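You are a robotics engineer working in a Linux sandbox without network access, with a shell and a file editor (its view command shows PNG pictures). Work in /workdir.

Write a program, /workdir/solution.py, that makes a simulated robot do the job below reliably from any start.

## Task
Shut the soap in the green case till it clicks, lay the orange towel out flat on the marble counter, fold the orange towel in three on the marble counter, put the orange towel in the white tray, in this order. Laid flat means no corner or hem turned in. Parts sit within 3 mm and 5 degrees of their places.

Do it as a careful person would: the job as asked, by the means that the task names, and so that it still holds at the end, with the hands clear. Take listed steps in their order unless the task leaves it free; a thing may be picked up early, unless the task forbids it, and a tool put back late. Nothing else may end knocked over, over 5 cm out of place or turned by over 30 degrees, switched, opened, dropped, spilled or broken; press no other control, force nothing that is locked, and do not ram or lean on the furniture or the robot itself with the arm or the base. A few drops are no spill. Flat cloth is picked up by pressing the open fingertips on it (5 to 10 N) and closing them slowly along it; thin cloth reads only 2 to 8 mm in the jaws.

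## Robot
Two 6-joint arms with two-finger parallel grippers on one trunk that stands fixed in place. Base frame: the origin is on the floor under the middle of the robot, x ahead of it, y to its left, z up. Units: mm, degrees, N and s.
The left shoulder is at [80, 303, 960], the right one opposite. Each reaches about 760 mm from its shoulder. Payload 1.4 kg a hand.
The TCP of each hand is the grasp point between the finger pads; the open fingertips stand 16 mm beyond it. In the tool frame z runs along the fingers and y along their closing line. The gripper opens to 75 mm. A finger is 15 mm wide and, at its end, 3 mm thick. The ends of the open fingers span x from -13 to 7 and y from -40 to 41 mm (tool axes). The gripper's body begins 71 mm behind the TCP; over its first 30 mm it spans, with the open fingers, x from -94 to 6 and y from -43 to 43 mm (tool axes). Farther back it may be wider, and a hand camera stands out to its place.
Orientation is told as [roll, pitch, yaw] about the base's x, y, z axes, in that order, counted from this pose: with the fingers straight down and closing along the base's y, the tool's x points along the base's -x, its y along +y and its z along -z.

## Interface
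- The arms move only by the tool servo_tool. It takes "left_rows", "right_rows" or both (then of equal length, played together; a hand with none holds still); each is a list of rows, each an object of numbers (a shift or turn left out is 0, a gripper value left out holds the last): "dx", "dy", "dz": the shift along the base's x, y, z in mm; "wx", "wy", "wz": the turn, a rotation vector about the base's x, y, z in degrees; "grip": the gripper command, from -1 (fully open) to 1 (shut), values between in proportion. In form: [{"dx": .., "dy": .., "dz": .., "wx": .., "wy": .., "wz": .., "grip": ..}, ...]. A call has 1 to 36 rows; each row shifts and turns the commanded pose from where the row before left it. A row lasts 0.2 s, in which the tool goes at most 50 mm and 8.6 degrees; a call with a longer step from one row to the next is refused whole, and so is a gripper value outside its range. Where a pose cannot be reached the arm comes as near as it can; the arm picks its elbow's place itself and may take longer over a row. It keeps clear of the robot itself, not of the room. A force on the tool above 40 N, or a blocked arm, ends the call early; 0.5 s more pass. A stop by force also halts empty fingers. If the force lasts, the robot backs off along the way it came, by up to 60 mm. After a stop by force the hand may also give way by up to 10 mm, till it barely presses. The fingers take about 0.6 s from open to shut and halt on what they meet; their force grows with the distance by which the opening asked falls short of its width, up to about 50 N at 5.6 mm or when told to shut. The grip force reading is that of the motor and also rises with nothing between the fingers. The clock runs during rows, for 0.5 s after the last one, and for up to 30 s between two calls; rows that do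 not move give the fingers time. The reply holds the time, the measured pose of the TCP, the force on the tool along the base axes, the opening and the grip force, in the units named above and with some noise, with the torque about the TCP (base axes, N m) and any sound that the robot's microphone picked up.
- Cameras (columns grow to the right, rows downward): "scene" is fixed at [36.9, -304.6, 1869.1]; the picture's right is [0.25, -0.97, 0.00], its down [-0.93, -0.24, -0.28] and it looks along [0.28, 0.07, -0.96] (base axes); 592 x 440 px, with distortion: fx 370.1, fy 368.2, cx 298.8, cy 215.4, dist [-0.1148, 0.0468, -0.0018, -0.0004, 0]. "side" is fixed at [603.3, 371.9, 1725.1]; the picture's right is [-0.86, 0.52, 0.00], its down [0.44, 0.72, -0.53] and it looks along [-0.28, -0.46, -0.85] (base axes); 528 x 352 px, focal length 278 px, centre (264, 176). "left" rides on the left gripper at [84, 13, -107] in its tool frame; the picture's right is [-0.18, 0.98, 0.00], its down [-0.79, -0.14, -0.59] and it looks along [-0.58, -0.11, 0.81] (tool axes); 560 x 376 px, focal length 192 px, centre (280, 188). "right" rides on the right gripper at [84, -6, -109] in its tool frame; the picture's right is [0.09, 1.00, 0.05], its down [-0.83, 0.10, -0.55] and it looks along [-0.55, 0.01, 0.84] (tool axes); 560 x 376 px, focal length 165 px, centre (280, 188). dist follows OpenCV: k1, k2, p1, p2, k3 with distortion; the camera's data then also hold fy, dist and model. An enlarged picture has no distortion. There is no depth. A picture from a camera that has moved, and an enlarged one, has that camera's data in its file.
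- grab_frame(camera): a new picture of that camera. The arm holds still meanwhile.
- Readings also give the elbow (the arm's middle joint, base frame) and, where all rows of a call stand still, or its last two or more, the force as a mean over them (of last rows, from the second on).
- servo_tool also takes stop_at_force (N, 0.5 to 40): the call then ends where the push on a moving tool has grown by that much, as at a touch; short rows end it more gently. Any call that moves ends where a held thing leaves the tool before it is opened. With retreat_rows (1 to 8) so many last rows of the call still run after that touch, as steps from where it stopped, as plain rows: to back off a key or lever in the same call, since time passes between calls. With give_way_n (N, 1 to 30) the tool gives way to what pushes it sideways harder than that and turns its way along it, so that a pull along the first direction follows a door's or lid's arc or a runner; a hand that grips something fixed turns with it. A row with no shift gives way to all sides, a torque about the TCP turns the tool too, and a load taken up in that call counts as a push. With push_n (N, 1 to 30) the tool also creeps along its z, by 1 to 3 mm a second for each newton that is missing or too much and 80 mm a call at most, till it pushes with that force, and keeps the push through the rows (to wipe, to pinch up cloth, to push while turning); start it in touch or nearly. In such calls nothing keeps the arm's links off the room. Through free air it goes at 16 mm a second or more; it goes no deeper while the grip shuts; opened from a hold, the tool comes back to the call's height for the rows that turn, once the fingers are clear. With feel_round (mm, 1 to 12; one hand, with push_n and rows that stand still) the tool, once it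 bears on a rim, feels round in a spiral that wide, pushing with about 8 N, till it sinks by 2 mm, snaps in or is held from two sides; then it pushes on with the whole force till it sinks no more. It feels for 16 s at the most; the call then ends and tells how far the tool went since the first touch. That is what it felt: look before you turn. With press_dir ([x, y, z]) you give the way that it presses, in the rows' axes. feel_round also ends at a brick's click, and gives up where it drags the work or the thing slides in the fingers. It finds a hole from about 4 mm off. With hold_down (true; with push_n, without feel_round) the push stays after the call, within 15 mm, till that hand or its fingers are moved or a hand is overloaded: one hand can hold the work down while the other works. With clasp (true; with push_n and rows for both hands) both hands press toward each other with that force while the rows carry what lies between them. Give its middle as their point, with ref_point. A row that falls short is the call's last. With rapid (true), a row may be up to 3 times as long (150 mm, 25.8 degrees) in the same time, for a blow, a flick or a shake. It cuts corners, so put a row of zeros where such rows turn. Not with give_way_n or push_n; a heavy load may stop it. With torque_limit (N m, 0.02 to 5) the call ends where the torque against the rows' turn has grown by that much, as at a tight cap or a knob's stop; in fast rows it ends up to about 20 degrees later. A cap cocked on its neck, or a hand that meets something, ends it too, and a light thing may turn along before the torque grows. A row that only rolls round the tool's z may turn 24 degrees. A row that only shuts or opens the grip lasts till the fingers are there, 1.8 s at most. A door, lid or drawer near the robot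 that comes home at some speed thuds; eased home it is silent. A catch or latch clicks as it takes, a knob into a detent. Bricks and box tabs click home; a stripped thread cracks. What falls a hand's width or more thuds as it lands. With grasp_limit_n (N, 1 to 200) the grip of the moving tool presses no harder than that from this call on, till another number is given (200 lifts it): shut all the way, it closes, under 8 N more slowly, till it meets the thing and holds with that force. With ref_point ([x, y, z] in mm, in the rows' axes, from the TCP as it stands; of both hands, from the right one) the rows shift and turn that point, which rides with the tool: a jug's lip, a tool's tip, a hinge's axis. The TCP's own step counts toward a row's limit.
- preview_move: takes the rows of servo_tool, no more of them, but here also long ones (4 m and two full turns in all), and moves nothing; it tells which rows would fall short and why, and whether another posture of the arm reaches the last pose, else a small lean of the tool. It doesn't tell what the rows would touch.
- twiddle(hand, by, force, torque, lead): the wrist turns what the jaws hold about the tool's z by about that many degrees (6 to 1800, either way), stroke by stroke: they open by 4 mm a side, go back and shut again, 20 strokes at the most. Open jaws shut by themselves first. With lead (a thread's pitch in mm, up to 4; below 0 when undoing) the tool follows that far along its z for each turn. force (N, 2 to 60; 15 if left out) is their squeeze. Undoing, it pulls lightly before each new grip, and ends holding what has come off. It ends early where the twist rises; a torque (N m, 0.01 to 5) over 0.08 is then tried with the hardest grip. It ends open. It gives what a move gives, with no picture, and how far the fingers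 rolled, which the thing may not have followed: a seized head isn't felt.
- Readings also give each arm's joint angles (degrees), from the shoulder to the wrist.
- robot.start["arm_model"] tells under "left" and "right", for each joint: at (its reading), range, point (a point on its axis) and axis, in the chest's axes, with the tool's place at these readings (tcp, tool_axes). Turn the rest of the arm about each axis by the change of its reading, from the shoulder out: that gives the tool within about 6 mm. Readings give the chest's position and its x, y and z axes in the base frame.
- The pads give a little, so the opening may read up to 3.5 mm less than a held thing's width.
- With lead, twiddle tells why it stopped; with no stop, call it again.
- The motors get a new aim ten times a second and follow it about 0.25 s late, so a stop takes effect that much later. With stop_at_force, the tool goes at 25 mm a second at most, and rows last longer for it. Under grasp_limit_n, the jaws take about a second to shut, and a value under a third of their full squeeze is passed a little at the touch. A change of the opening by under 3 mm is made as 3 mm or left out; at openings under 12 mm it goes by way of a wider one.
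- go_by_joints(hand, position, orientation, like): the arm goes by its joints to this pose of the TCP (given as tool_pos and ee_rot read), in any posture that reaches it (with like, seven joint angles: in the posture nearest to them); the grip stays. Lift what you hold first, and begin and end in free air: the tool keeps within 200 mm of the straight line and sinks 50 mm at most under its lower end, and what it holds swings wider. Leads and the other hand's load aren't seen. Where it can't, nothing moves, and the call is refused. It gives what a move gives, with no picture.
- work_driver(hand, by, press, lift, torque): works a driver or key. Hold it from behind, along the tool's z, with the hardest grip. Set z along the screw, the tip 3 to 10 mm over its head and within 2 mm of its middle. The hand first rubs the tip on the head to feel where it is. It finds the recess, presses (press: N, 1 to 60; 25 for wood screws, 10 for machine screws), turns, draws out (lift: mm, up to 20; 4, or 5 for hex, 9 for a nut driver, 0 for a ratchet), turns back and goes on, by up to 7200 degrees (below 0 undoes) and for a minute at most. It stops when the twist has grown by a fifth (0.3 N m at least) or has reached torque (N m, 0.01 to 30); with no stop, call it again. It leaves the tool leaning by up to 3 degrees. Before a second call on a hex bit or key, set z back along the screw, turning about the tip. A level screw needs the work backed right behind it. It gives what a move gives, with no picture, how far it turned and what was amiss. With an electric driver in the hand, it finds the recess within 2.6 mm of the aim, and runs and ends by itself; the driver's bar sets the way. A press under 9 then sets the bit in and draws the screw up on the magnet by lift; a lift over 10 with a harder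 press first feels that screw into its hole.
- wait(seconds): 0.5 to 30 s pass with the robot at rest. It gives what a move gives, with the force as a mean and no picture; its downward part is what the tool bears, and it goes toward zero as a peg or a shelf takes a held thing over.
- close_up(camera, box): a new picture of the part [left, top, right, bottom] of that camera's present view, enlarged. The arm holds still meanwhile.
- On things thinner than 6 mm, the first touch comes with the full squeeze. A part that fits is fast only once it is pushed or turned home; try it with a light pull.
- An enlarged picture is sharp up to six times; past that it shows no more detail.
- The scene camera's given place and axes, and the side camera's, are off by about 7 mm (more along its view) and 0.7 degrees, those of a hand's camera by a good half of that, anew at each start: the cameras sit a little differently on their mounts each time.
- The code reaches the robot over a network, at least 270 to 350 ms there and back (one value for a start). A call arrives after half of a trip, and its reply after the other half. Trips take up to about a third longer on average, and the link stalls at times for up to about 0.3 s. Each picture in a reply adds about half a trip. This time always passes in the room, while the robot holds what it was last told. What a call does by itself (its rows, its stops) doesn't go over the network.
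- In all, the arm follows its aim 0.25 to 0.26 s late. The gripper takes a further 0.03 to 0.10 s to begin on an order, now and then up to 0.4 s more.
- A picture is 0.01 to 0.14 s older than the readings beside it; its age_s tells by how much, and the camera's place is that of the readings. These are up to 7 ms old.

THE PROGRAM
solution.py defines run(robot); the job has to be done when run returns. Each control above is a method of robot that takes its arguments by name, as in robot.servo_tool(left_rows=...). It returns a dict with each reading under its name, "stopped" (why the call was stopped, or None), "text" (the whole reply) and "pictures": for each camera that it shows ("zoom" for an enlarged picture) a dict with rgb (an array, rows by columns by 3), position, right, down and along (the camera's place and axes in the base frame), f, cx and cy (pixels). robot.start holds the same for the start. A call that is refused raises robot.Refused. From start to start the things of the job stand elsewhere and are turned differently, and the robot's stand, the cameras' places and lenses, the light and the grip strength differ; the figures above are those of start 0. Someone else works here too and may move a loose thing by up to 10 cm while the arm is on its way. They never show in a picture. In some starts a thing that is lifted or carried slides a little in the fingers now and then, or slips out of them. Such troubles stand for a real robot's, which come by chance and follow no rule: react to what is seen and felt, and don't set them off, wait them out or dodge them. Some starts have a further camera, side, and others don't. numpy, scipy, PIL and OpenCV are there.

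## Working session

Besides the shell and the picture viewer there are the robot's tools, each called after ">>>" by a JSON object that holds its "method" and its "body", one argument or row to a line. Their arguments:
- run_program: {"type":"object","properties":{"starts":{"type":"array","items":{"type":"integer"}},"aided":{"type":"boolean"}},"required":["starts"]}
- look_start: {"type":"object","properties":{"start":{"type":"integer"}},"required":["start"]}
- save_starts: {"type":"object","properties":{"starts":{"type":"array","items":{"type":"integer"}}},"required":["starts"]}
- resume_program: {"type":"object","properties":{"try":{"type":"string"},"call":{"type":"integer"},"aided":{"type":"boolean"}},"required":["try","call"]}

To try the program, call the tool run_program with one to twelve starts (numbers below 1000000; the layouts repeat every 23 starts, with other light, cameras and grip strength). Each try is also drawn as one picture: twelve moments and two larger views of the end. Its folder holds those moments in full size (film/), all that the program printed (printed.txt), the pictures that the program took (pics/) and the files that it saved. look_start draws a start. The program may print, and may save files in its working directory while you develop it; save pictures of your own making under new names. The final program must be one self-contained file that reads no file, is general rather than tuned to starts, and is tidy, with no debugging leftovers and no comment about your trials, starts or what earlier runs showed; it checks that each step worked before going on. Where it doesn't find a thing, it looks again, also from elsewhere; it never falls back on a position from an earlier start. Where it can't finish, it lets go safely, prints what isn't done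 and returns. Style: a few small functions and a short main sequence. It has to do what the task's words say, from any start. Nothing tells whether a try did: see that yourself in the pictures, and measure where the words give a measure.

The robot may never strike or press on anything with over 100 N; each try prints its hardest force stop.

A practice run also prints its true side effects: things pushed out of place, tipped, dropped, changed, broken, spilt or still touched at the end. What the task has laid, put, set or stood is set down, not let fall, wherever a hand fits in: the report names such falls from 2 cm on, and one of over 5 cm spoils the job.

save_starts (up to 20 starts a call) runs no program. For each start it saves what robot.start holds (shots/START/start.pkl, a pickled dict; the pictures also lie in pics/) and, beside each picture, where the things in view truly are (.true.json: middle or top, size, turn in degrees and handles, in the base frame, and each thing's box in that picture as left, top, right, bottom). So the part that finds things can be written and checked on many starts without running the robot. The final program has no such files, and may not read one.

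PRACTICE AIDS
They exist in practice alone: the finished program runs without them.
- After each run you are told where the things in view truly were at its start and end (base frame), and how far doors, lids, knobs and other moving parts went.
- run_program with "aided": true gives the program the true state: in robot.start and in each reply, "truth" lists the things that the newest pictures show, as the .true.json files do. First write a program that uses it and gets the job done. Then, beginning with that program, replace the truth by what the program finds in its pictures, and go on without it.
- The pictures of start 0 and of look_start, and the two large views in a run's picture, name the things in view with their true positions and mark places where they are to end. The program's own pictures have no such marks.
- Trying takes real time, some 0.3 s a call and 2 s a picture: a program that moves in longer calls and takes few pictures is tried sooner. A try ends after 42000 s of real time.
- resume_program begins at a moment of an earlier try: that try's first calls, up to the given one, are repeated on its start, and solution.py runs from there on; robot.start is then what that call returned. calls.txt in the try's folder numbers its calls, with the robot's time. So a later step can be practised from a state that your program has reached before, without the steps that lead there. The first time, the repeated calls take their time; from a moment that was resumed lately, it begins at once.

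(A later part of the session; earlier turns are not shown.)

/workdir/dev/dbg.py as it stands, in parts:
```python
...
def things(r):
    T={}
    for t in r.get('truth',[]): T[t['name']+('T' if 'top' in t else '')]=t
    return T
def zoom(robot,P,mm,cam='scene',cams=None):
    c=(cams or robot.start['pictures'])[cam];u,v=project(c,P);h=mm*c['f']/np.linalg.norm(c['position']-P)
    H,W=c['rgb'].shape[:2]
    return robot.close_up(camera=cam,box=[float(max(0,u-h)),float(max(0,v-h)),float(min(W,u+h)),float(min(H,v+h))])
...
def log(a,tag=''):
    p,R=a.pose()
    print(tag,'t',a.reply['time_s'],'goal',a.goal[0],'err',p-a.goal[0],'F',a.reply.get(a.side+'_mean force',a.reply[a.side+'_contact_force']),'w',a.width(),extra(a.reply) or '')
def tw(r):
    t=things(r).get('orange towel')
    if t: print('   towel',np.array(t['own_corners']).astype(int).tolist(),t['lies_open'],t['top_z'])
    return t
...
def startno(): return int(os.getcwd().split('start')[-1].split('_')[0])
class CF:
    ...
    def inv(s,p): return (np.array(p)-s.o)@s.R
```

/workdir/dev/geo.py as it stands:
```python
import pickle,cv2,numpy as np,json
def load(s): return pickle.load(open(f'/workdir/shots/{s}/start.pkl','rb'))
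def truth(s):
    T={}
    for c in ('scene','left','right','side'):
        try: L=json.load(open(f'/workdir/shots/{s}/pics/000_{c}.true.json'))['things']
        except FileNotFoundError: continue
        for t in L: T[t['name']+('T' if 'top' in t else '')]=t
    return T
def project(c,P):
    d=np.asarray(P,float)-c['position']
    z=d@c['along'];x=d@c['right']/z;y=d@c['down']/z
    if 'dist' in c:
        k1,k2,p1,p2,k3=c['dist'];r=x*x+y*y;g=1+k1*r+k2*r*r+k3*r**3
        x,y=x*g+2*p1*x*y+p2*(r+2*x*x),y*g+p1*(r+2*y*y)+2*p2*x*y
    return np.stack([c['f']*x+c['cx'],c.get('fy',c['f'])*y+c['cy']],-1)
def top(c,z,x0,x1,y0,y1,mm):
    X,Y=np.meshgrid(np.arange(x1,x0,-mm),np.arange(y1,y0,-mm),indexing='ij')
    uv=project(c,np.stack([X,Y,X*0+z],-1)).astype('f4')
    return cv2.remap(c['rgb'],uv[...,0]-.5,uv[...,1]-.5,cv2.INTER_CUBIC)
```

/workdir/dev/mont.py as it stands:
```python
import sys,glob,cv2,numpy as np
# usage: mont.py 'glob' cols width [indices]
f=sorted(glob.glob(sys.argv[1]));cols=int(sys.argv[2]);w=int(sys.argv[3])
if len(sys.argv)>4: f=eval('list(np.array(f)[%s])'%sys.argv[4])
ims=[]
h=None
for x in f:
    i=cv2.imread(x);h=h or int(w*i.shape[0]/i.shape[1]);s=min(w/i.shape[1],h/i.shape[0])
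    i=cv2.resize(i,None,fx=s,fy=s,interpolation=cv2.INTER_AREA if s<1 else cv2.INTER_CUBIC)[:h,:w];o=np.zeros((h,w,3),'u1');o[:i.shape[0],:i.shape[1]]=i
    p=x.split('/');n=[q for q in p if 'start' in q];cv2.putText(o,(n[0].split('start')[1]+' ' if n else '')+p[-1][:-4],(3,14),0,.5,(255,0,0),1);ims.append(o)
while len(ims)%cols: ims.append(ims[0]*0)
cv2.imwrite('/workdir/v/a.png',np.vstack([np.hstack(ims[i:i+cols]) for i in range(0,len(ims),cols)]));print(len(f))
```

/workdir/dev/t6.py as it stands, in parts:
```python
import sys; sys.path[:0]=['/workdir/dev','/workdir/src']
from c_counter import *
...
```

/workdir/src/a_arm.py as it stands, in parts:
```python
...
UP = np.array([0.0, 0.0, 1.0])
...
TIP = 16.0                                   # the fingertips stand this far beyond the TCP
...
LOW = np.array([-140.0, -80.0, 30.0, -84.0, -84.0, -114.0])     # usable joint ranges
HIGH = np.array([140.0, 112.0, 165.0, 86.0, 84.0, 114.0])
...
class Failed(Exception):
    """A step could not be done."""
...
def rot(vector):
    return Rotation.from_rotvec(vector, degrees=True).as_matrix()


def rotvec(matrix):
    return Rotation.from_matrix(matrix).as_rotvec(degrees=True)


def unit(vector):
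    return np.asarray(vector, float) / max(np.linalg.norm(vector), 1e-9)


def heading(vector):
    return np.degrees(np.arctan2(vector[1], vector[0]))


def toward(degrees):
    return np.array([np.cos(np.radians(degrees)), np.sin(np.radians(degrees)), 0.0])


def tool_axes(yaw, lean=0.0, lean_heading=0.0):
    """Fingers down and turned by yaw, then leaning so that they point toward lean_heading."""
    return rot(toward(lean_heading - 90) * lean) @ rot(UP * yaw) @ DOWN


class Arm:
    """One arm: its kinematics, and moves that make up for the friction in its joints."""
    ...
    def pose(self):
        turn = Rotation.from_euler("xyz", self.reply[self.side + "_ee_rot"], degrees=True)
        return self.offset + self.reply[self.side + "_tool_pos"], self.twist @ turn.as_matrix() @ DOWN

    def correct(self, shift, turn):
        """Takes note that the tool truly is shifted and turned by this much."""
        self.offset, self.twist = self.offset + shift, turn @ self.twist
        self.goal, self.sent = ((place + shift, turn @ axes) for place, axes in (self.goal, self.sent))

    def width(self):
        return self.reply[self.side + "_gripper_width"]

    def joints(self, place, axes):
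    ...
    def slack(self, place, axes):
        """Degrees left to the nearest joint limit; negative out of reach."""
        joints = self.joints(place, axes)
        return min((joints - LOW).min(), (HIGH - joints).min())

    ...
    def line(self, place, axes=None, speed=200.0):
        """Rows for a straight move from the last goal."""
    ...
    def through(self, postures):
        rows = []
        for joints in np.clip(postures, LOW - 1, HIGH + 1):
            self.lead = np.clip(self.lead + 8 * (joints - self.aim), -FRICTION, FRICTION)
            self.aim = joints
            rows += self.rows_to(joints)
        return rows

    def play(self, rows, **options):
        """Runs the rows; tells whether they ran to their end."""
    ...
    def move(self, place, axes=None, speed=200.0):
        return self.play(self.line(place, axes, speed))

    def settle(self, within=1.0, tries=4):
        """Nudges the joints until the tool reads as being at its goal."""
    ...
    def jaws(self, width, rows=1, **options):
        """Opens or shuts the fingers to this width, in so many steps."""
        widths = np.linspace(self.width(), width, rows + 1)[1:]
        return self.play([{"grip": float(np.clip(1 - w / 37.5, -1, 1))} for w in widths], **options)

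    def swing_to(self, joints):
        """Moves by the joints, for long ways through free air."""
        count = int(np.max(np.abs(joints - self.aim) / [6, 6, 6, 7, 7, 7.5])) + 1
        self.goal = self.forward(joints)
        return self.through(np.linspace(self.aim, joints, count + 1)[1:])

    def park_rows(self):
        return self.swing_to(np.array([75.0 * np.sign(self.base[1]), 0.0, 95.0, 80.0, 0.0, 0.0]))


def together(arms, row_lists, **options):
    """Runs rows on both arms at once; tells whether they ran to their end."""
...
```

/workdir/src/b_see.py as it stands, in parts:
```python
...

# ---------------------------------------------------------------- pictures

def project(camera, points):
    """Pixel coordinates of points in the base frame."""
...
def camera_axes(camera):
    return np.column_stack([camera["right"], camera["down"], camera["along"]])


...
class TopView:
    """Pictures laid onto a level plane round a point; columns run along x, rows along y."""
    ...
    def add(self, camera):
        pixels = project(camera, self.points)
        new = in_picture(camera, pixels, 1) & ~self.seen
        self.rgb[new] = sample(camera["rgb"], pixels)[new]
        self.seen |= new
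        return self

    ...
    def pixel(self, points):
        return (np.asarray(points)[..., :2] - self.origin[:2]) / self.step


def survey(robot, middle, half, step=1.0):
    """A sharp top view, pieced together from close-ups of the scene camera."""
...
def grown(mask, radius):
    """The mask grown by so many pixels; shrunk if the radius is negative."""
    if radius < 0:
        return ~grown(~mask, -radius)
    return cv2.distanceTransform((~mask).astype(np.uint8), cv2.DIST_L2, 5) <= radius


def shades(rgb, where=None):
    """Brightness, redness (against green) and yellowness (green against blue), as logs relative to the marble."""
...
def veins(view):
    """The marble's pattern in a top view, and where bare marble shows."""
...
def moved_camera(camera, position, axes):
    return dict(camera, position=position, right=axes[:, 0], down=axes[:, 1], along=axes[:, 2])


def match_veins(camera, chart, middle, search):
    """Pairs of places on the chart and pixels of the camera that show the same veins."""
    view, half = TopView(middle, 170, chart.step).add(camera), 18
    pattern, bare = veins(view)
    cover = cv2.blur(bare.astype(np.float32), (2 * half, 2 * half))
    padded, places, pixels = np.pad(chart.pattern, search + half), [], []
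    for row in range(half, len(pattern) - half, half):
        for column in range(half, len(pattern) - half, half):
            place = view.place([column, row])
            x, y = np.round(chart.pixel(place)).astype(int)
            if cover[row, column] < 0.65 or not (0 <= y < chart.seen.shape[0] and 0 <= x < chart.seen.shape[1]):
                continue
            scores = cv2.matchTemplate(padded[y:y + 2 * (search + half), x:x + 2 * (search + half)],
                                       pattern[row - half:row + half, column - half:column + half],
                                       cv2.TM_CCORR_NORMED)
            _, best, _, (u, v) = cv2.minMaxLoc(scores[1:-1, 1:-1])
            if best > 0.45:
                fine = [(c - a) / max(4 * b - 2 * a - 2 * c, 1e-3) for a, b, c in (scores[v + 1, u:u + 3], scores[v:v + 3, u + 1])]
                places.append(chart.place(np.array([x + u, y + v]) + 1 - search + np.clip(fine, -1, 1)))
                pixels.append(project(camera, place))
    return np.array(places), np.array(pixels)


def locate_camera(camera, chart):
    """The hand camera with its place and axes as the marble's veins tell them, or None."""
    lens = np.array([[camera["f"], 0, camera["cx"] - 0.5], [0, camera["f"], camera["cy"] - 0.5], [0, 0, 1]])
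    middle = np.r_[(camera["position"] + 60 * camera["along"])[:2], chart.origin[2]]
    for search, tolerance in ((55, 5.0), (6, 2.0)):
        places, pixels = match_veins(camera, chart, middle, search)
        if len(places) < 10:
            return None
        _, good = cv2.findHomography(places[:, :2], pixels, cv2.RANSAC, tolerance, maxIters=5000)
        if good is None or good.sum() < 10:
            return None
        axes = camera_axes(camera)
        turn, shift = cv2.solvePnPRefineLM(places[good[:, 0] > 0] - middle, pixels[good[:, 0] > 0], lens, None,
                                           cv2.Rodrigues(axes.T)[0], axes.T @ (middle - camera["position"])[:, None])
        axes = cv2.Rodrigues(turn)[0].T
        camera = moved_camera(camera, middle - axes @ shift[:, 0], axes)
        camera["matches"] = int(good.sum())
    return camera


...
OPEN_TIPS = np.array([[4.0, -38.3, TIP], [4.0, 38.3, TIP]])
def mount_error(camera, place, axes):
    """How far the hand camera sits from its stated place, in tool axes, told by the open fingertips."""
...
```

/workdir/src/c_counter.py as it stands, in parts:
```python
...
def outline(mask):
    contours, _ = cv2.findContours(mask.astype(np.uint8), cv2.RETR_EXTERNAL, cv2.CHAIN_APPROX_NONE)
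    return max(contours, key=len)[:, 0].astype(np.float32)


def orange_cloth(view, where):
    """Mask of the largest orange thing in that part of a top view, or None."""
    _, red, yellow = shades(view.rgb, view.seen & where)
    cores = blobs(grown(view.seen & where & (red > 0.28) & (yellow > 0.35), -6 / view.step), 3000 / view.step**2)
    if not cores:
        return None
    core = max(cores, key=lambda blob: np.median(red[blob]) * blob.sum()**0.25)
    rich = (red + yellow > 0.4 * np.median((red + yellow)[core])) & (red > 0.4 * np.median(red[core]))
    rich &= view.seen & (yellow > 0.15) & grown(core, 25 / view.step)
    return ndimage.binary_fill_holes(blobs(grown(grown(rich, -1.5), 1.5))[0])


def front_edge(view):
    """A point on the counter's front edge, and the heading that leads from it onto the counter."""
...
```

View /workdir/v/a.png

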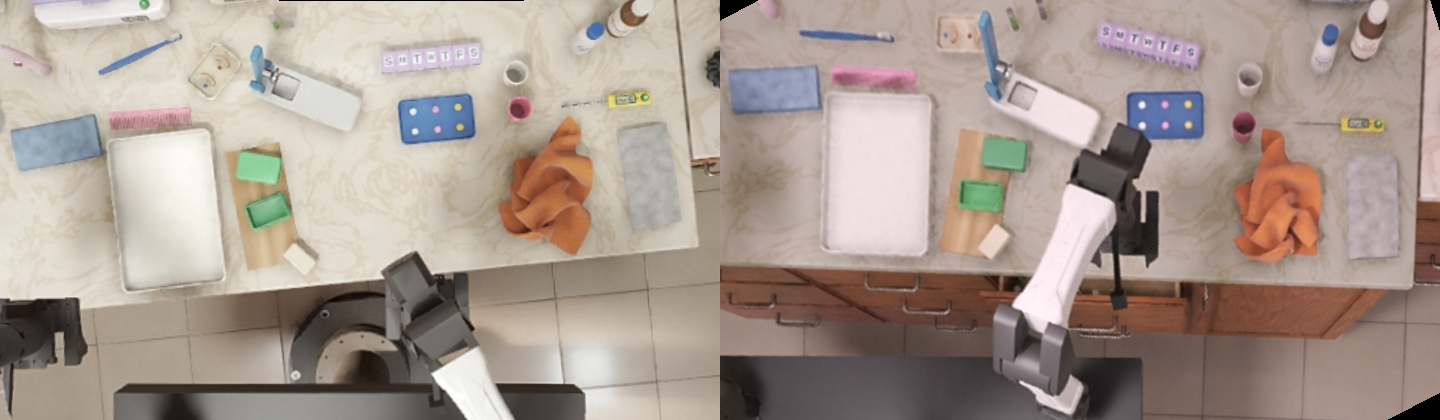

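```bash
cd /workdir && python - <<'E'
s=open('src/c_counter.py').read()
s=s.replace("(red > 0.28) & (yellow > 0.35)","(red > 0.25) & (yellow > 0.1)").replace("view.seen & (yellow > 0.15) & grown","view.seen & (yellow > 0.03) & grown")
s+='''

class Counter:
    """The marble top, with places on it told as depth from its front edge, side along that edge, and height."""

    def __init__(self, robot):
        self.robot = robot
        rough = TopView([500, 0, 765], (420, 1000), 3).add(robot.grab_frame(camera="scene")["pictures"]["scene"])
        self.origin, self.yaw = front_edge(rough)
        self.axes = rot(UP * self.yaw)
        places = self.local(rough.points)
        towel = orange_cloth(rough, places[..., 0] > 0)
        if towel is None:
            raise Failed("the towel is not in sight")
        self.span = self.clear_span(rough, towel)

    def at(self, depth, side, height=0.0):
        return self.origin + self.axes @ [depth, side, height]

    def local(self, points):
        return (points - self.origin) @ self.axes

    def clear_span(self, view, towel):
        """The stretch of the front edge, round the towel, behind which nothing else stands."""
        places = self.local(view.points)
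        bright, red, yellow = shades(view.rgb, view.seen & (places[..., 0] > 0))
        taken = (np.abs(red + yellow) > 0.25) | (np.abs(red) > 0.2) | (bright < -0.7)
        self.things = places[grown(taken & view.seen & (places[..., 0] > 25), -1.5) & ~grown(towel, 4)]
        middle = places[towel][:, 1].mean()
        sides = self.things[self.things[:, 0] < 170, 1]
        return max(middle - 700, *sides[sides < middle], -9e9), min(middle + 700, *sides[sides > middle], 9e9)

    def look(self):
        """A fresh top view of the clear stretch, with the towel's mask."""
        low, high = self.span
        view = survey(self.robot, self.at(170, high - 340), (250, 420), 1.0)
        view.pattern = veins(view)[0] * (self.local(view.points)[..., 0] > 5)
        view.towel = orange_cloth(view, self.local(view.points)[..., 0] > 0)
        self.view = view
        return view


class Hand(Arm):
    """An arm that checks by its camera where its fingertips truly are."""

    def __init__(self, robot, side):
        super().__init__(robot, side)
        self.mount = np.zeros(3)

    def tip(self):
        return self.goal[0] + TIP * self.goal[1][:, 2]

    def yaw(self):
        return heading(self.goal[1][:, 1]) - 90

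    def picture(self, points=None, margin=20):
        """A picture from the hand's camera, enlarged round these points in the tool frame if any are given."""
        start, first = self.robot.start["pictures"][self.side], Arm(self.robot, self.side).pose()
        if points is None:
            camera = self.robot.grab_frame(camera=self.side)["pictures"][self.side]
        else:
            pixels = project(start, first[0] + points @ first[1].T)
            box = np.r_[np.maximum(pixels.min(0) - margin, 0), np.minimum(pixels.max(0) + margin, start["rgb"].shape[1::-1])]
            camera = self.robot.close_up(camera=self.side, box=box.tolist())["pictures"]["zoom"]
        place, axes = self.pose()
        position = place + self.twist @ (camera["position"] + self.offset - place) + axes @ self.mount
        return moved_camera(camera, position, self.twist @ camera_axes(camera))

    def find_fingertips(self):
        error = mount_error(self.picture(OPEN_TIPS, 32), *self.pose())
        if error is not None:
            self.mount = self.mount + error
        return error is not None

    def sight(self, chart):
        """Corrects the hand's pose by the marble's veins; tells whether they were recognised."""
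        camera, place = self.picture(), self.pose()[0]
        found = locate_camera(camera, chart)
        if found is None:
            return False
        turn = camera_axes(found) @ np.linalg.inv(camera_axes(camera))
        turn = rot(rotvec(turn))
        shift = found["position"] + turn @ (place - camera["position"]) - place
        print("  sight", self.side, found["matches"], shift, rotvec(turn))
        if np.linalg.norm(shift) > 60 or np.linalg.norm(rotvec(turn)) > 10:
            return False
        self.correct(shift, turn)
        return True

    def leaning(self, tip, axes, most=75):
        """The pose with the fingertips at tip, leaning outward from these axes as far as the reach demands."""
        for lean in np.arange(0, most + 1, 1.5):
            leaned = rot(toward(heading(tip - self.base) - 90) * lean) @ axes
            if self.joints(tip - TIP * leaned[:, 2], leaned)[2] > LOW[2] + 8:
                break
        return tip - TIP * leaned[:, 2], leaned

    def travel(self, tip, axes, height=150):
        """Rows that take the fingertips up, over and down to tip."""
        rows = []
        if self.tip()[2] < tip[2] + height - 30:
            rows += self.line(*self.leaning(np.r_[self.tip()[:2], tip[2] + height], self.goal[1]))
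        rows += self.swing_to(np.clip(self.joints(*self.leaning(tip + height * UP, axes)), LOW, HIGH))
        return rows + self.line(tip - TIP * axes[:, 2], axes)
'''
open('src/c_counter.py','w').write(s)
s=open('src/b_see.py').read()
s=s.replace("TopView(middle, 170, chart.step)","TopView(middle, 220, chart.step)").replace('camera["position"] + 60 * camera["along"]','camera["position"] + 100 * camera["along"]')
open('src/b_see.py','w').write(s)
E
cat > src/d_towel.py <<'E'
from c_counter import *


# ---------------------------------------------------------------- the towel

def wrapped(degrees):
    return (degrees + 180) % 360 - 180


def cloth_corners(view):
    """The corners of the towel's outline as (flaw, place, inward heading); a flaw near 0 is a clean right angle."""
    edge = ndimage.gaussian_filter1d(outline(view.towel), 1.0, axis=0, mode="wrap")
    run = np.r_[0, np.cumsum(np.linalg.norm(np.diff(edge, axis=0), axis=1))]
    edge = view.place(np.column_stack([np.interp(np.arange(0, run[-1], 1 / view.step), run, c) for c in edge.T]))
    chord = np.linalg.norm(np.roll(edge, 14, 0) - np.roll(edge, -14, 0), axis=1)
    creases = ndimage.gaussian_gradient_magnitude(np.log(view.rgb[..., 1] + 6), 1.5)
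    inner, corners = grown(view.towel, -5), []
    for i in np.flatnonzero((chord < 25) & (chord == ndimage.minimum_filter1d(chord, 21, mode="wrap"))):
        legs = [edge[(i + way * np.arange(3, 26)) % len(edge)] for way in (1, -1)]
        ways = [unit(leg[-6:].mean(0) - leg[:6].mean(0)) for leg in legs]
        inward = unit(ways[0] + ways[1])
        near = inner & (np.linalg.norm(view.points - edge[i] - 25 * inward, axis=-1) < 20)
        if not view.towel[tuple(view.pixel(edge[i] + 8 * inward).astype(int)[::-1])] or near.sum() < 100:
            continue
        bow = sum(np.std(np.cross(leg - leg[0], way)[:, 2]) for leg, way in zip(legs, ways))
        angle = np.degrees(np.arccos(ways[0] @ ways[1]))
        flaw = abs(angle - 90) / 20 + bow / 1.5 + np.percentile(creases[near], 95) / 0.06
        corners.append((flaw, edge[i], heading(inward)))
    return sorted(corners, key=lambda corner: corner[0])


def pinch_axes(hand, tip, inward, cost=lambda yaw: 0.0):
    """Tool axes to pinch at tip that keep the finger plates off the cloth lying toward inward, or None."""
    options = []
    for yaw in heading(tip - hand.base) + np.arange(-110, 111, 10):
        for lean in range(0, 41, 5):
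            axes = tool_axes(yaw, lean, yaw)
            if min(hand.slack(tip - TIP * axes[:, 2] + UP * rise, axes) for rise in (-10, 50)) > 3:
                facing = max(0.0, np.cos(np.radians(yaw - inward)))
                options.append((cost(yaw) + abs(lean - 25 * facing) / 25 + 0.5 * facing, yaw, lean))
    if not options:
        return None
    _, yaw, lean = min(options)
    return tool_axes(yaw, lean, yaw)


def pinch(hand, counter, tip, axes, opening=26):
    """Presses the open fingertips on the cloth and shuts them along it; tells whether they hold it."""
    rows = hand.travel(tip + 60 * UP, axes, 70)
    hand.play([dict(rows[0], grip=1 - opening / 37.5)] + rows[1:])
    hand.sight(counter.view)
    place = tip - TIP * axes[:, 2]
    hand.move(place + 22 * UP, axes, 100)
    hand.settle(2.5, 2)
    hand.move(place - 5 * UP, speed=50)
    print("  pinch", hand.side, "yaw", round(hand.yaw()), "lean", round(np.degrees(np.arccos(-axes[2, 2] * .9999))), "err", hand.pose()[0] - place, hand.reply[hand.side + "_contact_force"], end=" ")
    hand.jaws(0, grasp_limit_n=40)
    print("w", hand.width())
    return hand.width() > 1.0


def carry_rows(hand, tips, yaw):
    """One row to each of these places of the fingertips, turning to upright at this yaw on the way."""
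    start = hand.goal[1]
    reach = heading(tips[-1] - hand.base)
    first = wrapped(hand.yaw() - reach)
    turn = np.clip(wrapped(yaw - reach), -100, 100) - first
    tilt = rotvec(start @ tool_axes(hand.yaw()).T)
    poses = [hand.leaning(tip, rot(tilt * (1 - s)) @ tool_axes(reach + first + turn * s))
             for tip, s in zip(tips, np.arange(1, len(tips) + 1) / len(tips))]
    hand.goal = poses[-1]
    return hand.through([hand.joints(*pose) for pose in poses])


def carry(hands, tips, yaws=None, speed=150.0):
    """Moves the fingertips of these hands in straight lines, in step with each other."""
    yaws = yaws or [hand.yaw() for hand in hands]
    count = 1 + int(max(max(np.linalg.norm(tip - hand.tip()) / (0.2 * speed), abs(wrapped(yaw - hand.yaw())) / 6)
                        for hand, tip, yaw in zip(hands, tips, yaws)))
    return together(hands, [carry_rows(hand, np.linspace(hand.tip(), tip, count + 1)[1:], yaw)
                            for hand, tip, yaw in zip(hands, tips, yaws)])


def let_go(hands, opening=26):
    together(hands, [[{"grip": 1 - opening / 37.5}]] * len(hands))
    carry(hands, [hand.tip() + 90 * UP for hand in hands])


def park(hands):
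    together(hands, [hand.park_rows() for hand in hands])
E
cat >> dev/dbg.py <<'E'
_n=[0]
def draw(view,tag,corners=(),poly=None):
    im=view.rgb.astype('u1').copy()
    if getattr(view,'towel',None) is not None:
        cs,_=cv2.findContours(view.towel.astype('u1'),cv2.RETR_EXTERNAL,cv2.CHAIN_APPROX_NONE)
    if poly is not None: cv2.polylines(im,[view.pixel(poly).round().astype('i4')],True,(0,120,0),1)
    im=np.ascontiguousarray(im.transpose(1,0,2)[::-1,::-1]);H,W=im.shape[:2]
    for c in corners:
        x,y=view.pixel(c[1]);p=(int(W-1-y),int(H-1-x));cv2.circle(im,p,4,(0,0,255),1);cv2.putText(im,'%.1f'%c[0],(p[0]+5,p[1]-5),0,.5,(0,0,255),1)
    cv2.putText(im,f'{startno()} {tag}',(5,20),0,.7,(0,0,0),2)
    _n[0]+=1;cv2.imwrite(f'd{_n[0]:02d}.png',im[...,::-1])
def snap(robot,tag,P=None,mm=330):
    cam='side' if 'side' in robot.start['pictures'] else 'scene'
    r=zoom(robot,P,mm,cam);im=r['pictures']['zoom']['rgb'].copy();cv2.putText(im,f'{startno()} {tag}',(5,20),0,.7,(0,0,0),2)
    _n[0]+=1;cv2.imwrite(f'd{_n[0]:02d}.png',im[...,::-1]);return r
E
cat > solution.py <<'E'
import sys; sys.path[:0]=['/workdir/dev','/workdir/src']
from d_towel import *
from dbg import things,draw,snap,startno,pickle
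def run(robot):
    H=L,R=Hand(robot,'left'),Hand(robot,'right');park(H)
    C=Counter(robot);print('span',C.span)
    def look(tag):
        v=C.look();cs=cloth_corners(v);draw(v,tag,cs);t=things(robot.grab_frame(camera='scene'))['orange towel']
        oc=np.array(t['own_corners'])+R.offset;print(tag,t['lies_open'],t['top_z'],C.local(oc).round().tolist())
        pickle.dump((v.rgb.astype('u1'),v.origin,oc,t),open(tag+'.pkl','wb'));return cs,oc
    cs,oc=look('start')
    ys=C.span[1]-45
    for h,y in((L,ys-50),(R,ys-250)):
        p,ax=h.leaning(C.at(90,y,80),tool_axes(C.yaw));h.play(h.travel(p+TIP*ax[:,2],ax,60));print(h.find_fingertips(),h.mount);h.sight(C.view)
        if h is L: park([L])
    oc+=R.offset
    def take(h,k):
        c=min(cs,key=lambda c:np.linalg.norm((c[1]-oc[k])[:2]));print('corner',k,c[0].round(1),(c[1]-oc[k]).round(),round(c[2]))
        tip=c[1]+27*toward(c[2]);ax=pinch_axes(h,tip,c[2])
        if ax is None: raise Failed('reach')
        pinch(h,C,tip,ax);return h.yaw()-c[2]
    a,b=(3,2) if startno()%2 else (2,3)
    d=take(R,a)
    carry([R],[R.tip()+UP*120]);carry([R],[C.at(90,ys-130,100)],[d-80]);carry([R],[C.at(70,ys-10,5)]);print('w',R.width());let_go([R]);park([R])
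    cs,oc=look('moved')
    dl=take(L,a);dr=take(R,b)
    carry(H,[h.tip()+UP*100 for h in H]);mid=ys-200;yaws=[dl-45+C.yaw,dr+45+C.yaw]
    carry(H,[C.at(170,mid+150,300),C.at(170,mid-150,300)],yaws);print('yaws',yaws,L.yaw(),R.yaw())
    for half in range(160,240,8):
        carry(H,[C.at(170,mid+half,300),C.at(170,mid-half,300)])
        m=np.linalg.norm(np.subtract(*[h.pose()[0]+TIP*h.pose()[1][:,2] for h in H]));print(2*half,round(2*half-m),end=' | ')
        if 2*half-m>14: break
    print(L.width(),R.width());half=m/2+3
    carry(H,[C.at(250,mid+half,260),C.at(250,mid-half,260)])
    r=snap(robot,'hang',C.at(200,mid,130));t=things(r).get('orange towel');t and print(C.local(np.array(t['own_corners'])+R.offset).round().tolist())
    for x,z in((245,225),(60,35),(28,4)): carry(H,[C.at(x,mid+half,z),C.at(x,mid-half,z)],speed=100)
    snap(robot,'laid',C.at(200,mid,130));let_go(H);park(H);look('end')
E
```

```text
(no output)
```

>>> {"method": "run_program", "body": {
  "starts": [1,2,5,8],
  "aided": true
}}

```text
start 1: the program ran to its end; ended at 138 s after 72 calls; force stops 1, the hardest at 50 N; side effects: none; picture: runs/014_start1/film.png
truly, at the start (base frame, mm): green soap case middle [397.0, 104.0, 773.0], turned 7.0 degrees; small soap cake middle [306.0, 69.0, 775.0], turned 83.0 degrees; soap case lid middle [517.0, 72.0, 772.0], turned -123.0 degrees; orange towel middle [493.0, -447.0, 776.0], its own corners [[440.0, -370.0, 761.0], [573.0, -432.0, 761.0], [657.0, -418.0, 764.0], [407.0, -536.0, 764.0]], 33% lying open; marble counter top [404.0, 146.0, 758.0], turned -84.0 degrees; white tray top [416.0, 310.0, 762.0], turned 5.0 degrees; white tray middle [416.0, 310.0, 770.0], turned 5.0 degrees; tablet middle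 [540.0, -227.0, 764.0], turned -32.0 degrees; tablet middle [564.0, -189.0, 764.0], turned -32.0 degrees; blue face flannel middle [534.0, 552.0, 763.0], its own corners [[514.0, 460.0, 761.0], [515.0, 462.0, 766.0], [483.0, 626.0, 766.0], [480.0, 626.0, 761.0]], 56% lying open; tablet counting tray middle [581.0, -199.0, 763.0], turned -122.0 degrees; tablet middle [574.0, -248.0, 764.0], turned -32.0 degrees; tablet middle [588.0, -151.0, 764.0], turned -32.0 degrees; tablet middle [598.0, -210.0, 764.0], turned -32.0 degrees; soap board middle [406.0, 117.0, 761.0], turned 1.0 degrees; comb middle [588.0, 367.0, 760.0], turned -86.0 degrees
truly, at the end (base frame, mm): green soap case middle [397.0, 104.0, 773.0], turned 7.0 degrees; small soap cake middle [306.0, 69.0, 775.0], turned 83.0 degrees; soap case lid middle [517.0, 72.0, 772.0], turned -123.0 degrees; orange towel middle [384.0, -164.0, 772.0], its own corners [[384.0, -132.0, 760.0], [422.0, -280.0, 761.0], [512.0, -279.0, 761.0], [413.0, -75.0, 773.0]], 37% lying open; marble counter top [404.0, 146.0, 758.0], turned -84.0 degrees; white tray top [416.0, 310.0, 762.0], turned 5.0 degrees; grey face flannel middle [478.0, -635.0, 763.0], its own corners [[585.0, -663.0, 761.0], [584.0, -662.0, 766.0], [389.0, -692.0, 766.0], [389.0, -696.0, 761.0]], 55% lying open; white tray middle [416.0, 310.0, 770.0], turned 5.0 degrees
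truly, parts that move: top hearing drawer slides from 0 (shut) to 380 (open) mm: 0 at the start, 0 to 0 on the way, 0 at the end; crusher lever turns from 0 (shut) to 80 (open) degrees: 80 at the start, 80 to 80 on the way, 80 at the end; wednesday lid turns from 0 (shut) to 115 (open) degrees: -0 at the start, -0 to -0 on the way, -0 at the end; water thermometer power button slides from 0 (shut) to 3 (open) mm: -0 at the start, -0 to -0 on the way, -0 at the end; tuesday lid turns from 0 (shut) to 115 (open) degrees: -0 at the start, -0 to -0 on the way, -0 at the end; sunday lid turns from 0 (shut) to 115 (open) degrees: -0 at the start, -0 to -0 on the way, -0 at the end; monday lid turns from 0 (shut) to 115 (open) degrees: -0 at the start, -0 to -0 on the way, -0 at the end; saturday lid turns from 0 (shut) to 115 (open) degrees: -0 at the start, -0 to -0 on the way, -0 at the end
span (np.float64(-1154.9870862377704), np.float64(80.0954673707293))
start 0.33 812.0 [[139.0, -360.0, -4.0], [265.0, -435.0, -4.0], [350.0, -429.0, -1.0], [90.0, -522.0, -1.0]]
False [0. 0. 0.]
  sight left 167 [ 7.  11.1 15.7] [2.5 2.5 3.4]
True [-1.1 -4.9  2.4]
  sight right 214 [-1.1 -6.9 13.3] [-0.4  4.3  5.8]
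corner 3 3.6 [ -2.   5. -12.] 33
  sight right 88 [ 2.  24.8 -5.1] [ 6.2 -2.3 -0. ]
  pinch right yaw -141 lean 1 err [ 4.  -5.7 12. ] [-0.6, 0.2, 10.6] w 2.6
w 2.4
moved 0.36 802.0 [[109.0, -100.0, 3.0], [131.0, -251.0, 4.0], [222.0, -258.0, 4.0], [139.0, -49.0, 18.0]]
corner 3 2.1 [-44.  50. -18.] -99
  sight left 44 [ 0.4  4.5 -0.4] [-0.5 -0.  -0.1]
  pinch left yaw -8 lean 1 err [-2.2  1.1 13.3] [-4.1, 5.9, 9.4] w 0.0
corner 2 0.5 [ -1. -19.  -4.] 153
  sight right 94 [ -4.7 -11.   -0.5] [-5.5  2.9  0.2]
  pinch right yaw -106 lean 1 err [3.4 0.7 6.9] [-2.2, 1.1, 8.6] w 0.0
stopped: stopped in row 4 (left hand): the held thing left the tool; the commanded pose is now the measured one
yaws [np.float64(51.36450095726255), np.float64(-208.35805696511494)] 51.4986200669328 -263.0664279155386
320 -7 | 336 -5 | 352 -10 | 368 -2 | 384 6 | 400 -6 | 416 3 | 432 1 | 448 4 | 464 16 | 0.0 0.0
[[102.0, -111.0, 3.0], [126.0, -262.0, 4.0], [216.0, -269.0, 4.0], [137.0, -57.0, 16.0]]
stopped: stopped in row 3 (right hand): the force on the tool passed its limit at 50 N (the readings are from after the stop); the commanded pose is now the measured one
end 0.37 802.0 [[102.0, -111.0, 3.0], [126.0, -262.0, 4.0], [216.0, -269.0, 4.0], [137.0, -57.0, 16.0]]

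start 2: the program ran to its end; ended at 117 s after 56 calls; force stops 0; side effects: none; picture: runs/014_start2/film.png
truly, at the start (base frame, mm): green soap case middle [408.0, 227.0, 780.0], turned -20.0 degrees; small soap cake middle [329.0, 234.0, 781.0], turned -12.0 degrees; soap case lid middle [497.0, 213.0, 780.0], turned -7.0 degrees; orange towel middle [452.0, -304.0, 783.0], its own corners [[411.0, -213.0, 767.0], [531.0, -300.0, 767.0], [613.0, -312.0, 772.0], [331.0, -389.0, 767.0]], 36% lying open; marble counter top [416.0, 264.0, 765.0], turned -87.0 degrees; white tray top [418.0, 451.0, 768.0], turned 3.0 degrees; white tray middle [418.0, 451.0, 777.0], turned 3.0 degrees; tablet middle [571.0, -156.0, 771.0], turned 10.0 degrees; soap board middle [426.0, 216.0, 767.0], turned -11.0 degrees; tablet counting tray middle [583.0, -108.0, 769.0], turned -80.0 degrees; tablet middle [603.0, -105.0, 771.0], turned 10.0 degrees; tablet middle [610.0, -149.0, 771.0], turned 10.0 degrees; blue face flannel middle [567.0, 662.0, 770.0], its own corners [[542.0, 572.0, 767.0], [543.0, 573.0, 773.0], [520.0, 739.0, 773.0], [516.0, 739.0, 767.0]], 56% lying open; medicine cup middle [594.0, -257.0, 785.0], turned 3.0 degrees; top tablet drawer middle [393.0, 478.0, 582.0], slid to 42.6 (shut 0.0, open 380.0); comb middle [623.0, 479.0, 767.0], turned -89.0 degrees
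truly, at the end (base frame, mm): green soap case middle [408.0, 227.0, 780.0], turned -20.0 degrees; small soap cake middle [329.0, 234.0, 781.0], turned -12.0 degrees; soap case lid middle [497.0, 213.0, 780.0], turned -7.0 degrees; orange towel middle [464.0, -232.0, 781.0], its own corners [[492.0, -172.0, 783.0], [504.0, -170.0, 767.0], [522.0, -117.0, 770.0], [293.0, -246.0, 767.0]], 34% lying open; marble counter top [416.0, 264.0, 765.0], turned -87.0 degrees; white tray top [418.0, 451.0, 768.0], turned 3.0 degrees; white tray middle [418.0, 451.0, 777.0], turned 3.0 degrees; grey face flannel middle [452.0, -520.0, 770.0], its own corners [[557.0, -553.0, 767.0], [556.0, -552.0, 773.0], [360.0, -573.0, 773.0], [360.0, -577.0, 767.0]], 55% lying open
truly, parts that move: top tablet drawer slides from 0 (shut) to 380 (open) mm: 42.6 at the start, 42.6 to 42.6 on the way, 42.6 at the end; top hearing drawer slides from 0 (shut) to 380 (open) mm: 0 at the start, 0 to 0 on the way, 0 at the end; crusher lever turns from 0 (shut) to 80 (open) degrees: 80 at the start, 80 to 80 on the way, 80 at the end; sunday lid turns from 0 (shut) to 115 (open) degrees: -0 at the start, -0 to -0 on the way, -0 at the end; monday lid turns from 0 (shut) to 115 (open) degrees: -0 at the start, -0 to -0 on the way, -0 at the end; thursday lid turns from 0 (shut) to 115 (open) degrees: -0 at the start, -0 to -0 on the way, -0 at the end; wednesday lid turns from 0 (shut) to 115 (open) degrees: -0 at the start, -0 to -0 on the way, -0 at the end; friday lid turns from 0 (shut) to 115 (open) degrees: -0 at the start, -0 to -0 on the way, -0 at the end
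span (np.float64(-604.281543042237), np.float64(172.5433251843899))
start 0.36 821.0 [[132.0, -206.0, 2.0], [247.0, -299.0, 2.0], [329.0, -315.0, 7.0], [43.0, -378.0, 2.0]]
True [-7.9  2.2  2.8]
  sight left 190 [-3.4  7.6  4.3] [ 0.7  1.  -1.1]
True [-3.  -4.3 -3.8]
  sight right 185 [-8.7  3.2  4.4] [-0.2 -2.2  0.8]
corner 2 1.5 [  3.  -9. -11.] -170
  sight right 105 [-3.3 -5.2 -0.5] [-1.   0.8 -0.2]
  pinch right yaw -12 lean 15 err [1.5 1.3 5.9] [3.2, -0.4, 6.3] w 3.6
w 3.4
moved 0.46 807.0 [[23.0, -120.0, 23.0], [144.0, -24.0, 6.0], [57.0, 144.0, 13.0], [232.0, -187.0, 10.0]]
corner 2 2.9 [ 12.   2. -13.] -70
  sight left 73 [-0.3 -1.5 -0.9] [-0.3  0.1 -0.2]
  pinch left yaw 26 lean 1 err [-1.4 -0.6  7.6] [-1.6, 0.1, 11.7] w 0.0
corner 3 0.5 [  7.  -1. -10.] 151
  sight right 98 [5.6 8.2 1.3] [ 0.4 -0.7  0.4]
  pinch right yaw -94 lean 1 err [-0.4  0.4  6.5] [4.6, 1.2, 7.6] w 3.4
stopped: stopped in row 4 (left hand): the held thing left the tool; the commanded pose is now the measured one
yaws [np.float64(53.400639846559756), np.float64(-197.49299247425645)] 53.21234209887601 -249.4258964555977
320 16 | 0.0 3.6
[[209.0, -152.0, 70.0], [226.0, -158.0, 7.0], [246.0, -106.0, 11.0], [245.0, -218.0, 245.0]]
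end 0.34 811.0 [[208.0, -163.0, 23.0], [220.0, -161.0, 7.0], [241.0, -109.0, 10.0], [6.0, -227.0, 7.0]]

start 5: the program crashed; ended at 68 s after 31 calls; force stops 0; side effects: none; picture: runs/014_start5/film.png
truly, at the start (base frame, mm): green soap case middle [463.0, 137.0, 782.0], turned 6.0 degrees; small soap cake middle [373.0, 161.0, 783.0], turned -124.0 degrees; soap case lid middle [558.0, 140.0, 782.0], turned -164.0 degrees; orange towel middle [446.0, -393.0, 785.0], its own corners [[384.0, -315.0, 769.0], [524.0, -375.0, 769.0], [597.0, -343.0, 774.0], [364.0, -482.0, 772.0]], 33% lying open; marble counter top [483.0, 144.0, 766.0], turned -92.0 degrees; white tray top [509.0, 324.0, 770.0], turned -4.0 degrees; white tray middle [509.0, 324.0, 779.0], turned -4.0 degrees; tablet counting tray middle [615.0, -221.0, 771.0], turned -46.0 degrees; soap board middle [478.0, 122.0, 769.0], turned -5.0 degrees; tablet middle [632.0, -267.0, 773.0], turned 44.0 degrees; tablet middle [660.0, -239.0, 773.0], turned 44.0 degrees; medicine cup middle [608.0, -392.0, 787.0], turned -2.0 degrees
truly, at the end (base frame, mm): green soap case middle [463.0, 137.0, 782.0], turned 6.0 degrees; small soap cake middle [373.0, 161.0, 783.0], turned -124.0 degrees; soap case lid middle [558.0, 140.0, 782.0], turned -164.0 degrees; orange towel middle [448.0, -394.0, 785.0], its own corners [[384.0, -315.0, 770.0], [524.0, -375.0, 769.0], [597.0, -343.0, 774.0], [371.0, -485.0, 772.0]], 33% lying open; marble counter top [483.0, 144.0, 766.0], turned -92.0 degrees; white tray top [509.0, 324.0, 770.0], turned -4.0 degrees; grey face flannel middle [442.0, -640.0, 772.0], its own corners [[544.0, -683.0, 769.0], [543.0, -682.0, 775.0], [345.0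, -684.0, 775.0], [345.0, -688.0, 769.0]], 55% lying open
truly, parts that move: top hearing drawer slides from 0 (shut) to 380 (open) mm: 35.8 at the start, 35.8 to 35.8 on the way, 35.8 at the end; crusher lever turns from 0 (shut) to 80 (open) degrees: 80 at the start, 80 to 80 on the way, 80 at the end; thursday lid turns from 0 (shut) to 115 (open) degrees: -0 at the start, -0 to -0 on the way, -0 at the end; wednesday lid turns from 0 (shut) to 115 (open) degrees: -0 at the start, -0 to -0 on the way, -0 at the end; friday lid turns from 0 (shut) to 115 (open) degrees: -0 at the start, -0 to -0 on the way, -0 at the end; water thermometer power button slides from 0 (shut) to 3 (open) mm: -0 at the start, -0 to -0 on the way, -0 at the end; tuesday lid turns from 0 (shut) to 115 (open) degrees: -0 at the start, -0 to -0 on the way, -0 at the end; sunday lid turns from 0 (shut) to 115 (open) degrees: -0 at the start, -0 to -0 on the way, -0 at the end
span (np.float64(-750.9936188253728), np.float64(54.989172730457085))
start 0.33 820.0 [[80.0, -317.0, 4.0], [223.0, -371.0, 4.0], [294.0, -336.0, 9.0], [68.0, -485.0, 7.0]]
True [-4.   1.5  1.5]
  sight left 189 [ -4.9 -17.   -1. ] [ 1.5 -0.6  1.3]
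False [0. 0. 0.]
  sight right 200 [ -5.8 -23.    8.1] [-0.3  1.9  2. ]
corner 3 2.0 [  4.   0. -15.] 46
  sight right 93 [ 2.4 10.4 -0.2] [ 4.3 -0.9  0.7]
  pinch right yaw -140 lean 1 err [ 5.  -2.6 14.6] [-2.9, 0.4, 15.4] w 0.0
w 0.0
moved 0.33 820.0 [[77.0, -330.0, 13.0], [220.0, -384.0, 12.0], [291.0, -349.0, 17.0], [72.0, -500.0, 15.0]]
corner 3 2.7 [  1.  -9. -15.] 45
Traceback (most recent call last):
  File "solution.py", line 26, in run
    dl=take(L,a);dr=take(R,b)
  File "solution.py", line 20, in take
    if ax is None: raise Failed('reach')
                   ^^^^^^^^^^^^^^^^^^^^^
a_arm.Failed: reach

start 8: the program ran to its end; ended at 124 s after 68 calls; force stops 0; side effects: none; picture: runs/014_start8/film.png
truly, at the start (base frame, mm): green soap case middle [470.0, 203.0, 783.0], turned 16.0 degrees; small soap cake middle [368.0, 134.0, 785.0], turned -70.0 degrees; soap case lid middle [556.0, 167.0, 784.0], turned 14.0 degrees; orange towel middle [509.0, -360.0, 787.0], its own corners [[462.0, -275.0, 771.0], [588.0, -353.0, 770.0], [668.0, -367.0, 775.0], [392.0, -440.0, 772.0]], 33% lying open; marble counter top [472.0, 219.0, 768.0], turned -83.0 degrees; white tray top [465.0, 385.0, 772.0], turned 8.0 degrees; white tray middle [465.0, 385.0, 780.0], turned 8.0 degrees; soap board middle [467.0, 200.0, 771.0], turned 12.0 degrees; tablet counting tray middle [659.0, -135.0, 773.0], turned -60.0 degrees; tablet middle [664.0, -184.0, 775.0], turned 30.0 degrees; blue face flannel middle [599.0, 626.0, 773.0], its own corners [[579.0, 534.0, 771.0], [580.0, 536.0, 777.0], [547.0, 700.0, 777.0], [544.0, 699.0, 771.0]], 56% lying open; tablet middle [676.0, -125.0, 775.0], turned 30.0 degrees
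truly, at the end (base frame, mm): green soap case middle [470.0, 203.0, 783.0], turned 16.0 degrees; small soap cake middle [340.0, 133.0, 782.0], turned -66.0 degrees; soap case lid middle [556.0, 166.0, 784.0], turned 14.0 degrees; orange towel middle [516.0, -277.0, 784.0], its own corners [[580.0, -237.0, 797.0], [557.0, -196.0, 772.0], [398.0, -207.0, 785.0], [400.0, -373.0, 773.0]], 32% lying open; marble counter top [472.0, 219.0, 768.0], turned -83.0 degrees; white tray top [465.0, 385.0, 772.0], turned 8.0 degrees
truly, parts that move: crusher lever turns from 0 (shut) to 80 (open) degrees: 80 at the start, 80 to 80 on the way, 80 at the end; top hearing drawer slides from 0 (shut) to 380 (open) mm: 0 at the start, 0 to 0 on the way, 0 at the end; sunday lid turns from 0 (shut) to 115 (open) degrees: -0 at the start, -0 to -0 on the way, -0 at the end; wednesday lid turns from 0 (shut) to 115 (open) degrees: -0 at the start, -0 to -0 on the way, -0 at the end; tuesday lid turns from 0 (shut) to 115 (open) degrees: -0 at the start, -0 to -0 on the way, -0 at the end; thursday lid turns from 0 (shut) to 115 (open) degrees: -0 at the start, -0 to -0 on the way, -0 at the end; monday lid turns from 0 (shut) to 115 (open) degrees: -0 at the start, -0 to -0 on the way, -0 at the end; water thermometer power button slides from 0 (shut) to 3 (open) mm: -0 at the start, -0 to -0 on the way, -0 at the end
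span (np.float64(-457.00757778121255), np.float64(159.18577720055285))
start 0.33 823.0 [[77.0, -266.0, 6.0], [193.0, -359.0, 5.0], [270.0, -383.0, 10.0], [-13.0, -421.0, 7.0]]
True [-5.4 -0.9  2.1]
  sight left 204 [9.3 2.6 2.1] [-0.7 -2.4  1.6]
True [-7.9 -1.3  8.2]
  sight right 208 [11.3  6.2  0.5] [ 1.5 -1.4  2. ]
corner 2 1.4 [ 11.  -1. -10.] -167
  sight right 85 [ 1.2  3.  -0.3] [-1.   0.2  0.2]
  pinch right yaw -26 lean 30 err [ 4.8 -1.7  7.7] [0.2, 0.5, 5.2] w 3.3
w 3.1
moved 0.46 811.0 [[2.0, -143.0, 25.0], [134.0, -56.0, 6.0], [67.0, 125.0, 9.0], [209.0, -219.0, 9.0]]
corner 2 3.6 [ 4. -2. -9.] -79
  sight left 70 [ 0.4 -0.4 -0.8] [ 0.  -0.1  0. ]
  pinch left yaw 18 lean 1 err [0.2 0.2 8.9] [1.4, -1.7, 9.4] w 0.0
corner 3 0.5 [ 8. -1. -9.] 156
  sight right 89 [3.7 4.5 4.5] [ 1.1  0.3 -0.2]
  pinch right yaw -99 lean 1 err [-0.3 -0.3  7.9] [5.9, 1.4, 6.8] w 3.1
stopped: stopped in row 4 (left hand): the held thing left the tool; the commanded pose is now the measured one
yaws [np.float64(59.42259505481486), np.float64(-202.44175138305403)] 59.00793998511051 -251.6950811560754
320 -4 | 336 -3 | 352 -4 | 368 -5 | 384 -3 | 400 -4 | 416 -3 | 432 -4 | 448 -6 | 464 -6 | 0.0 3.1
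[[348.0, -269.0, 92.0], [200.0, -185.0, 11.0], [38.0, -180.0, 22.0], [233.0, -315.0, 243.0]]
end 0.32 813.0 [[217.0, -231.0, 37.0], [199.0, -188.0, 12.0], [40.0, -179.0, 25.0], [21.0, -344.0, 13.0]]
```

```bash
cd /workdir && python dev/mont.py 'runs/014_start[128]/d0[12].png' 2 760
```

```text
6
```

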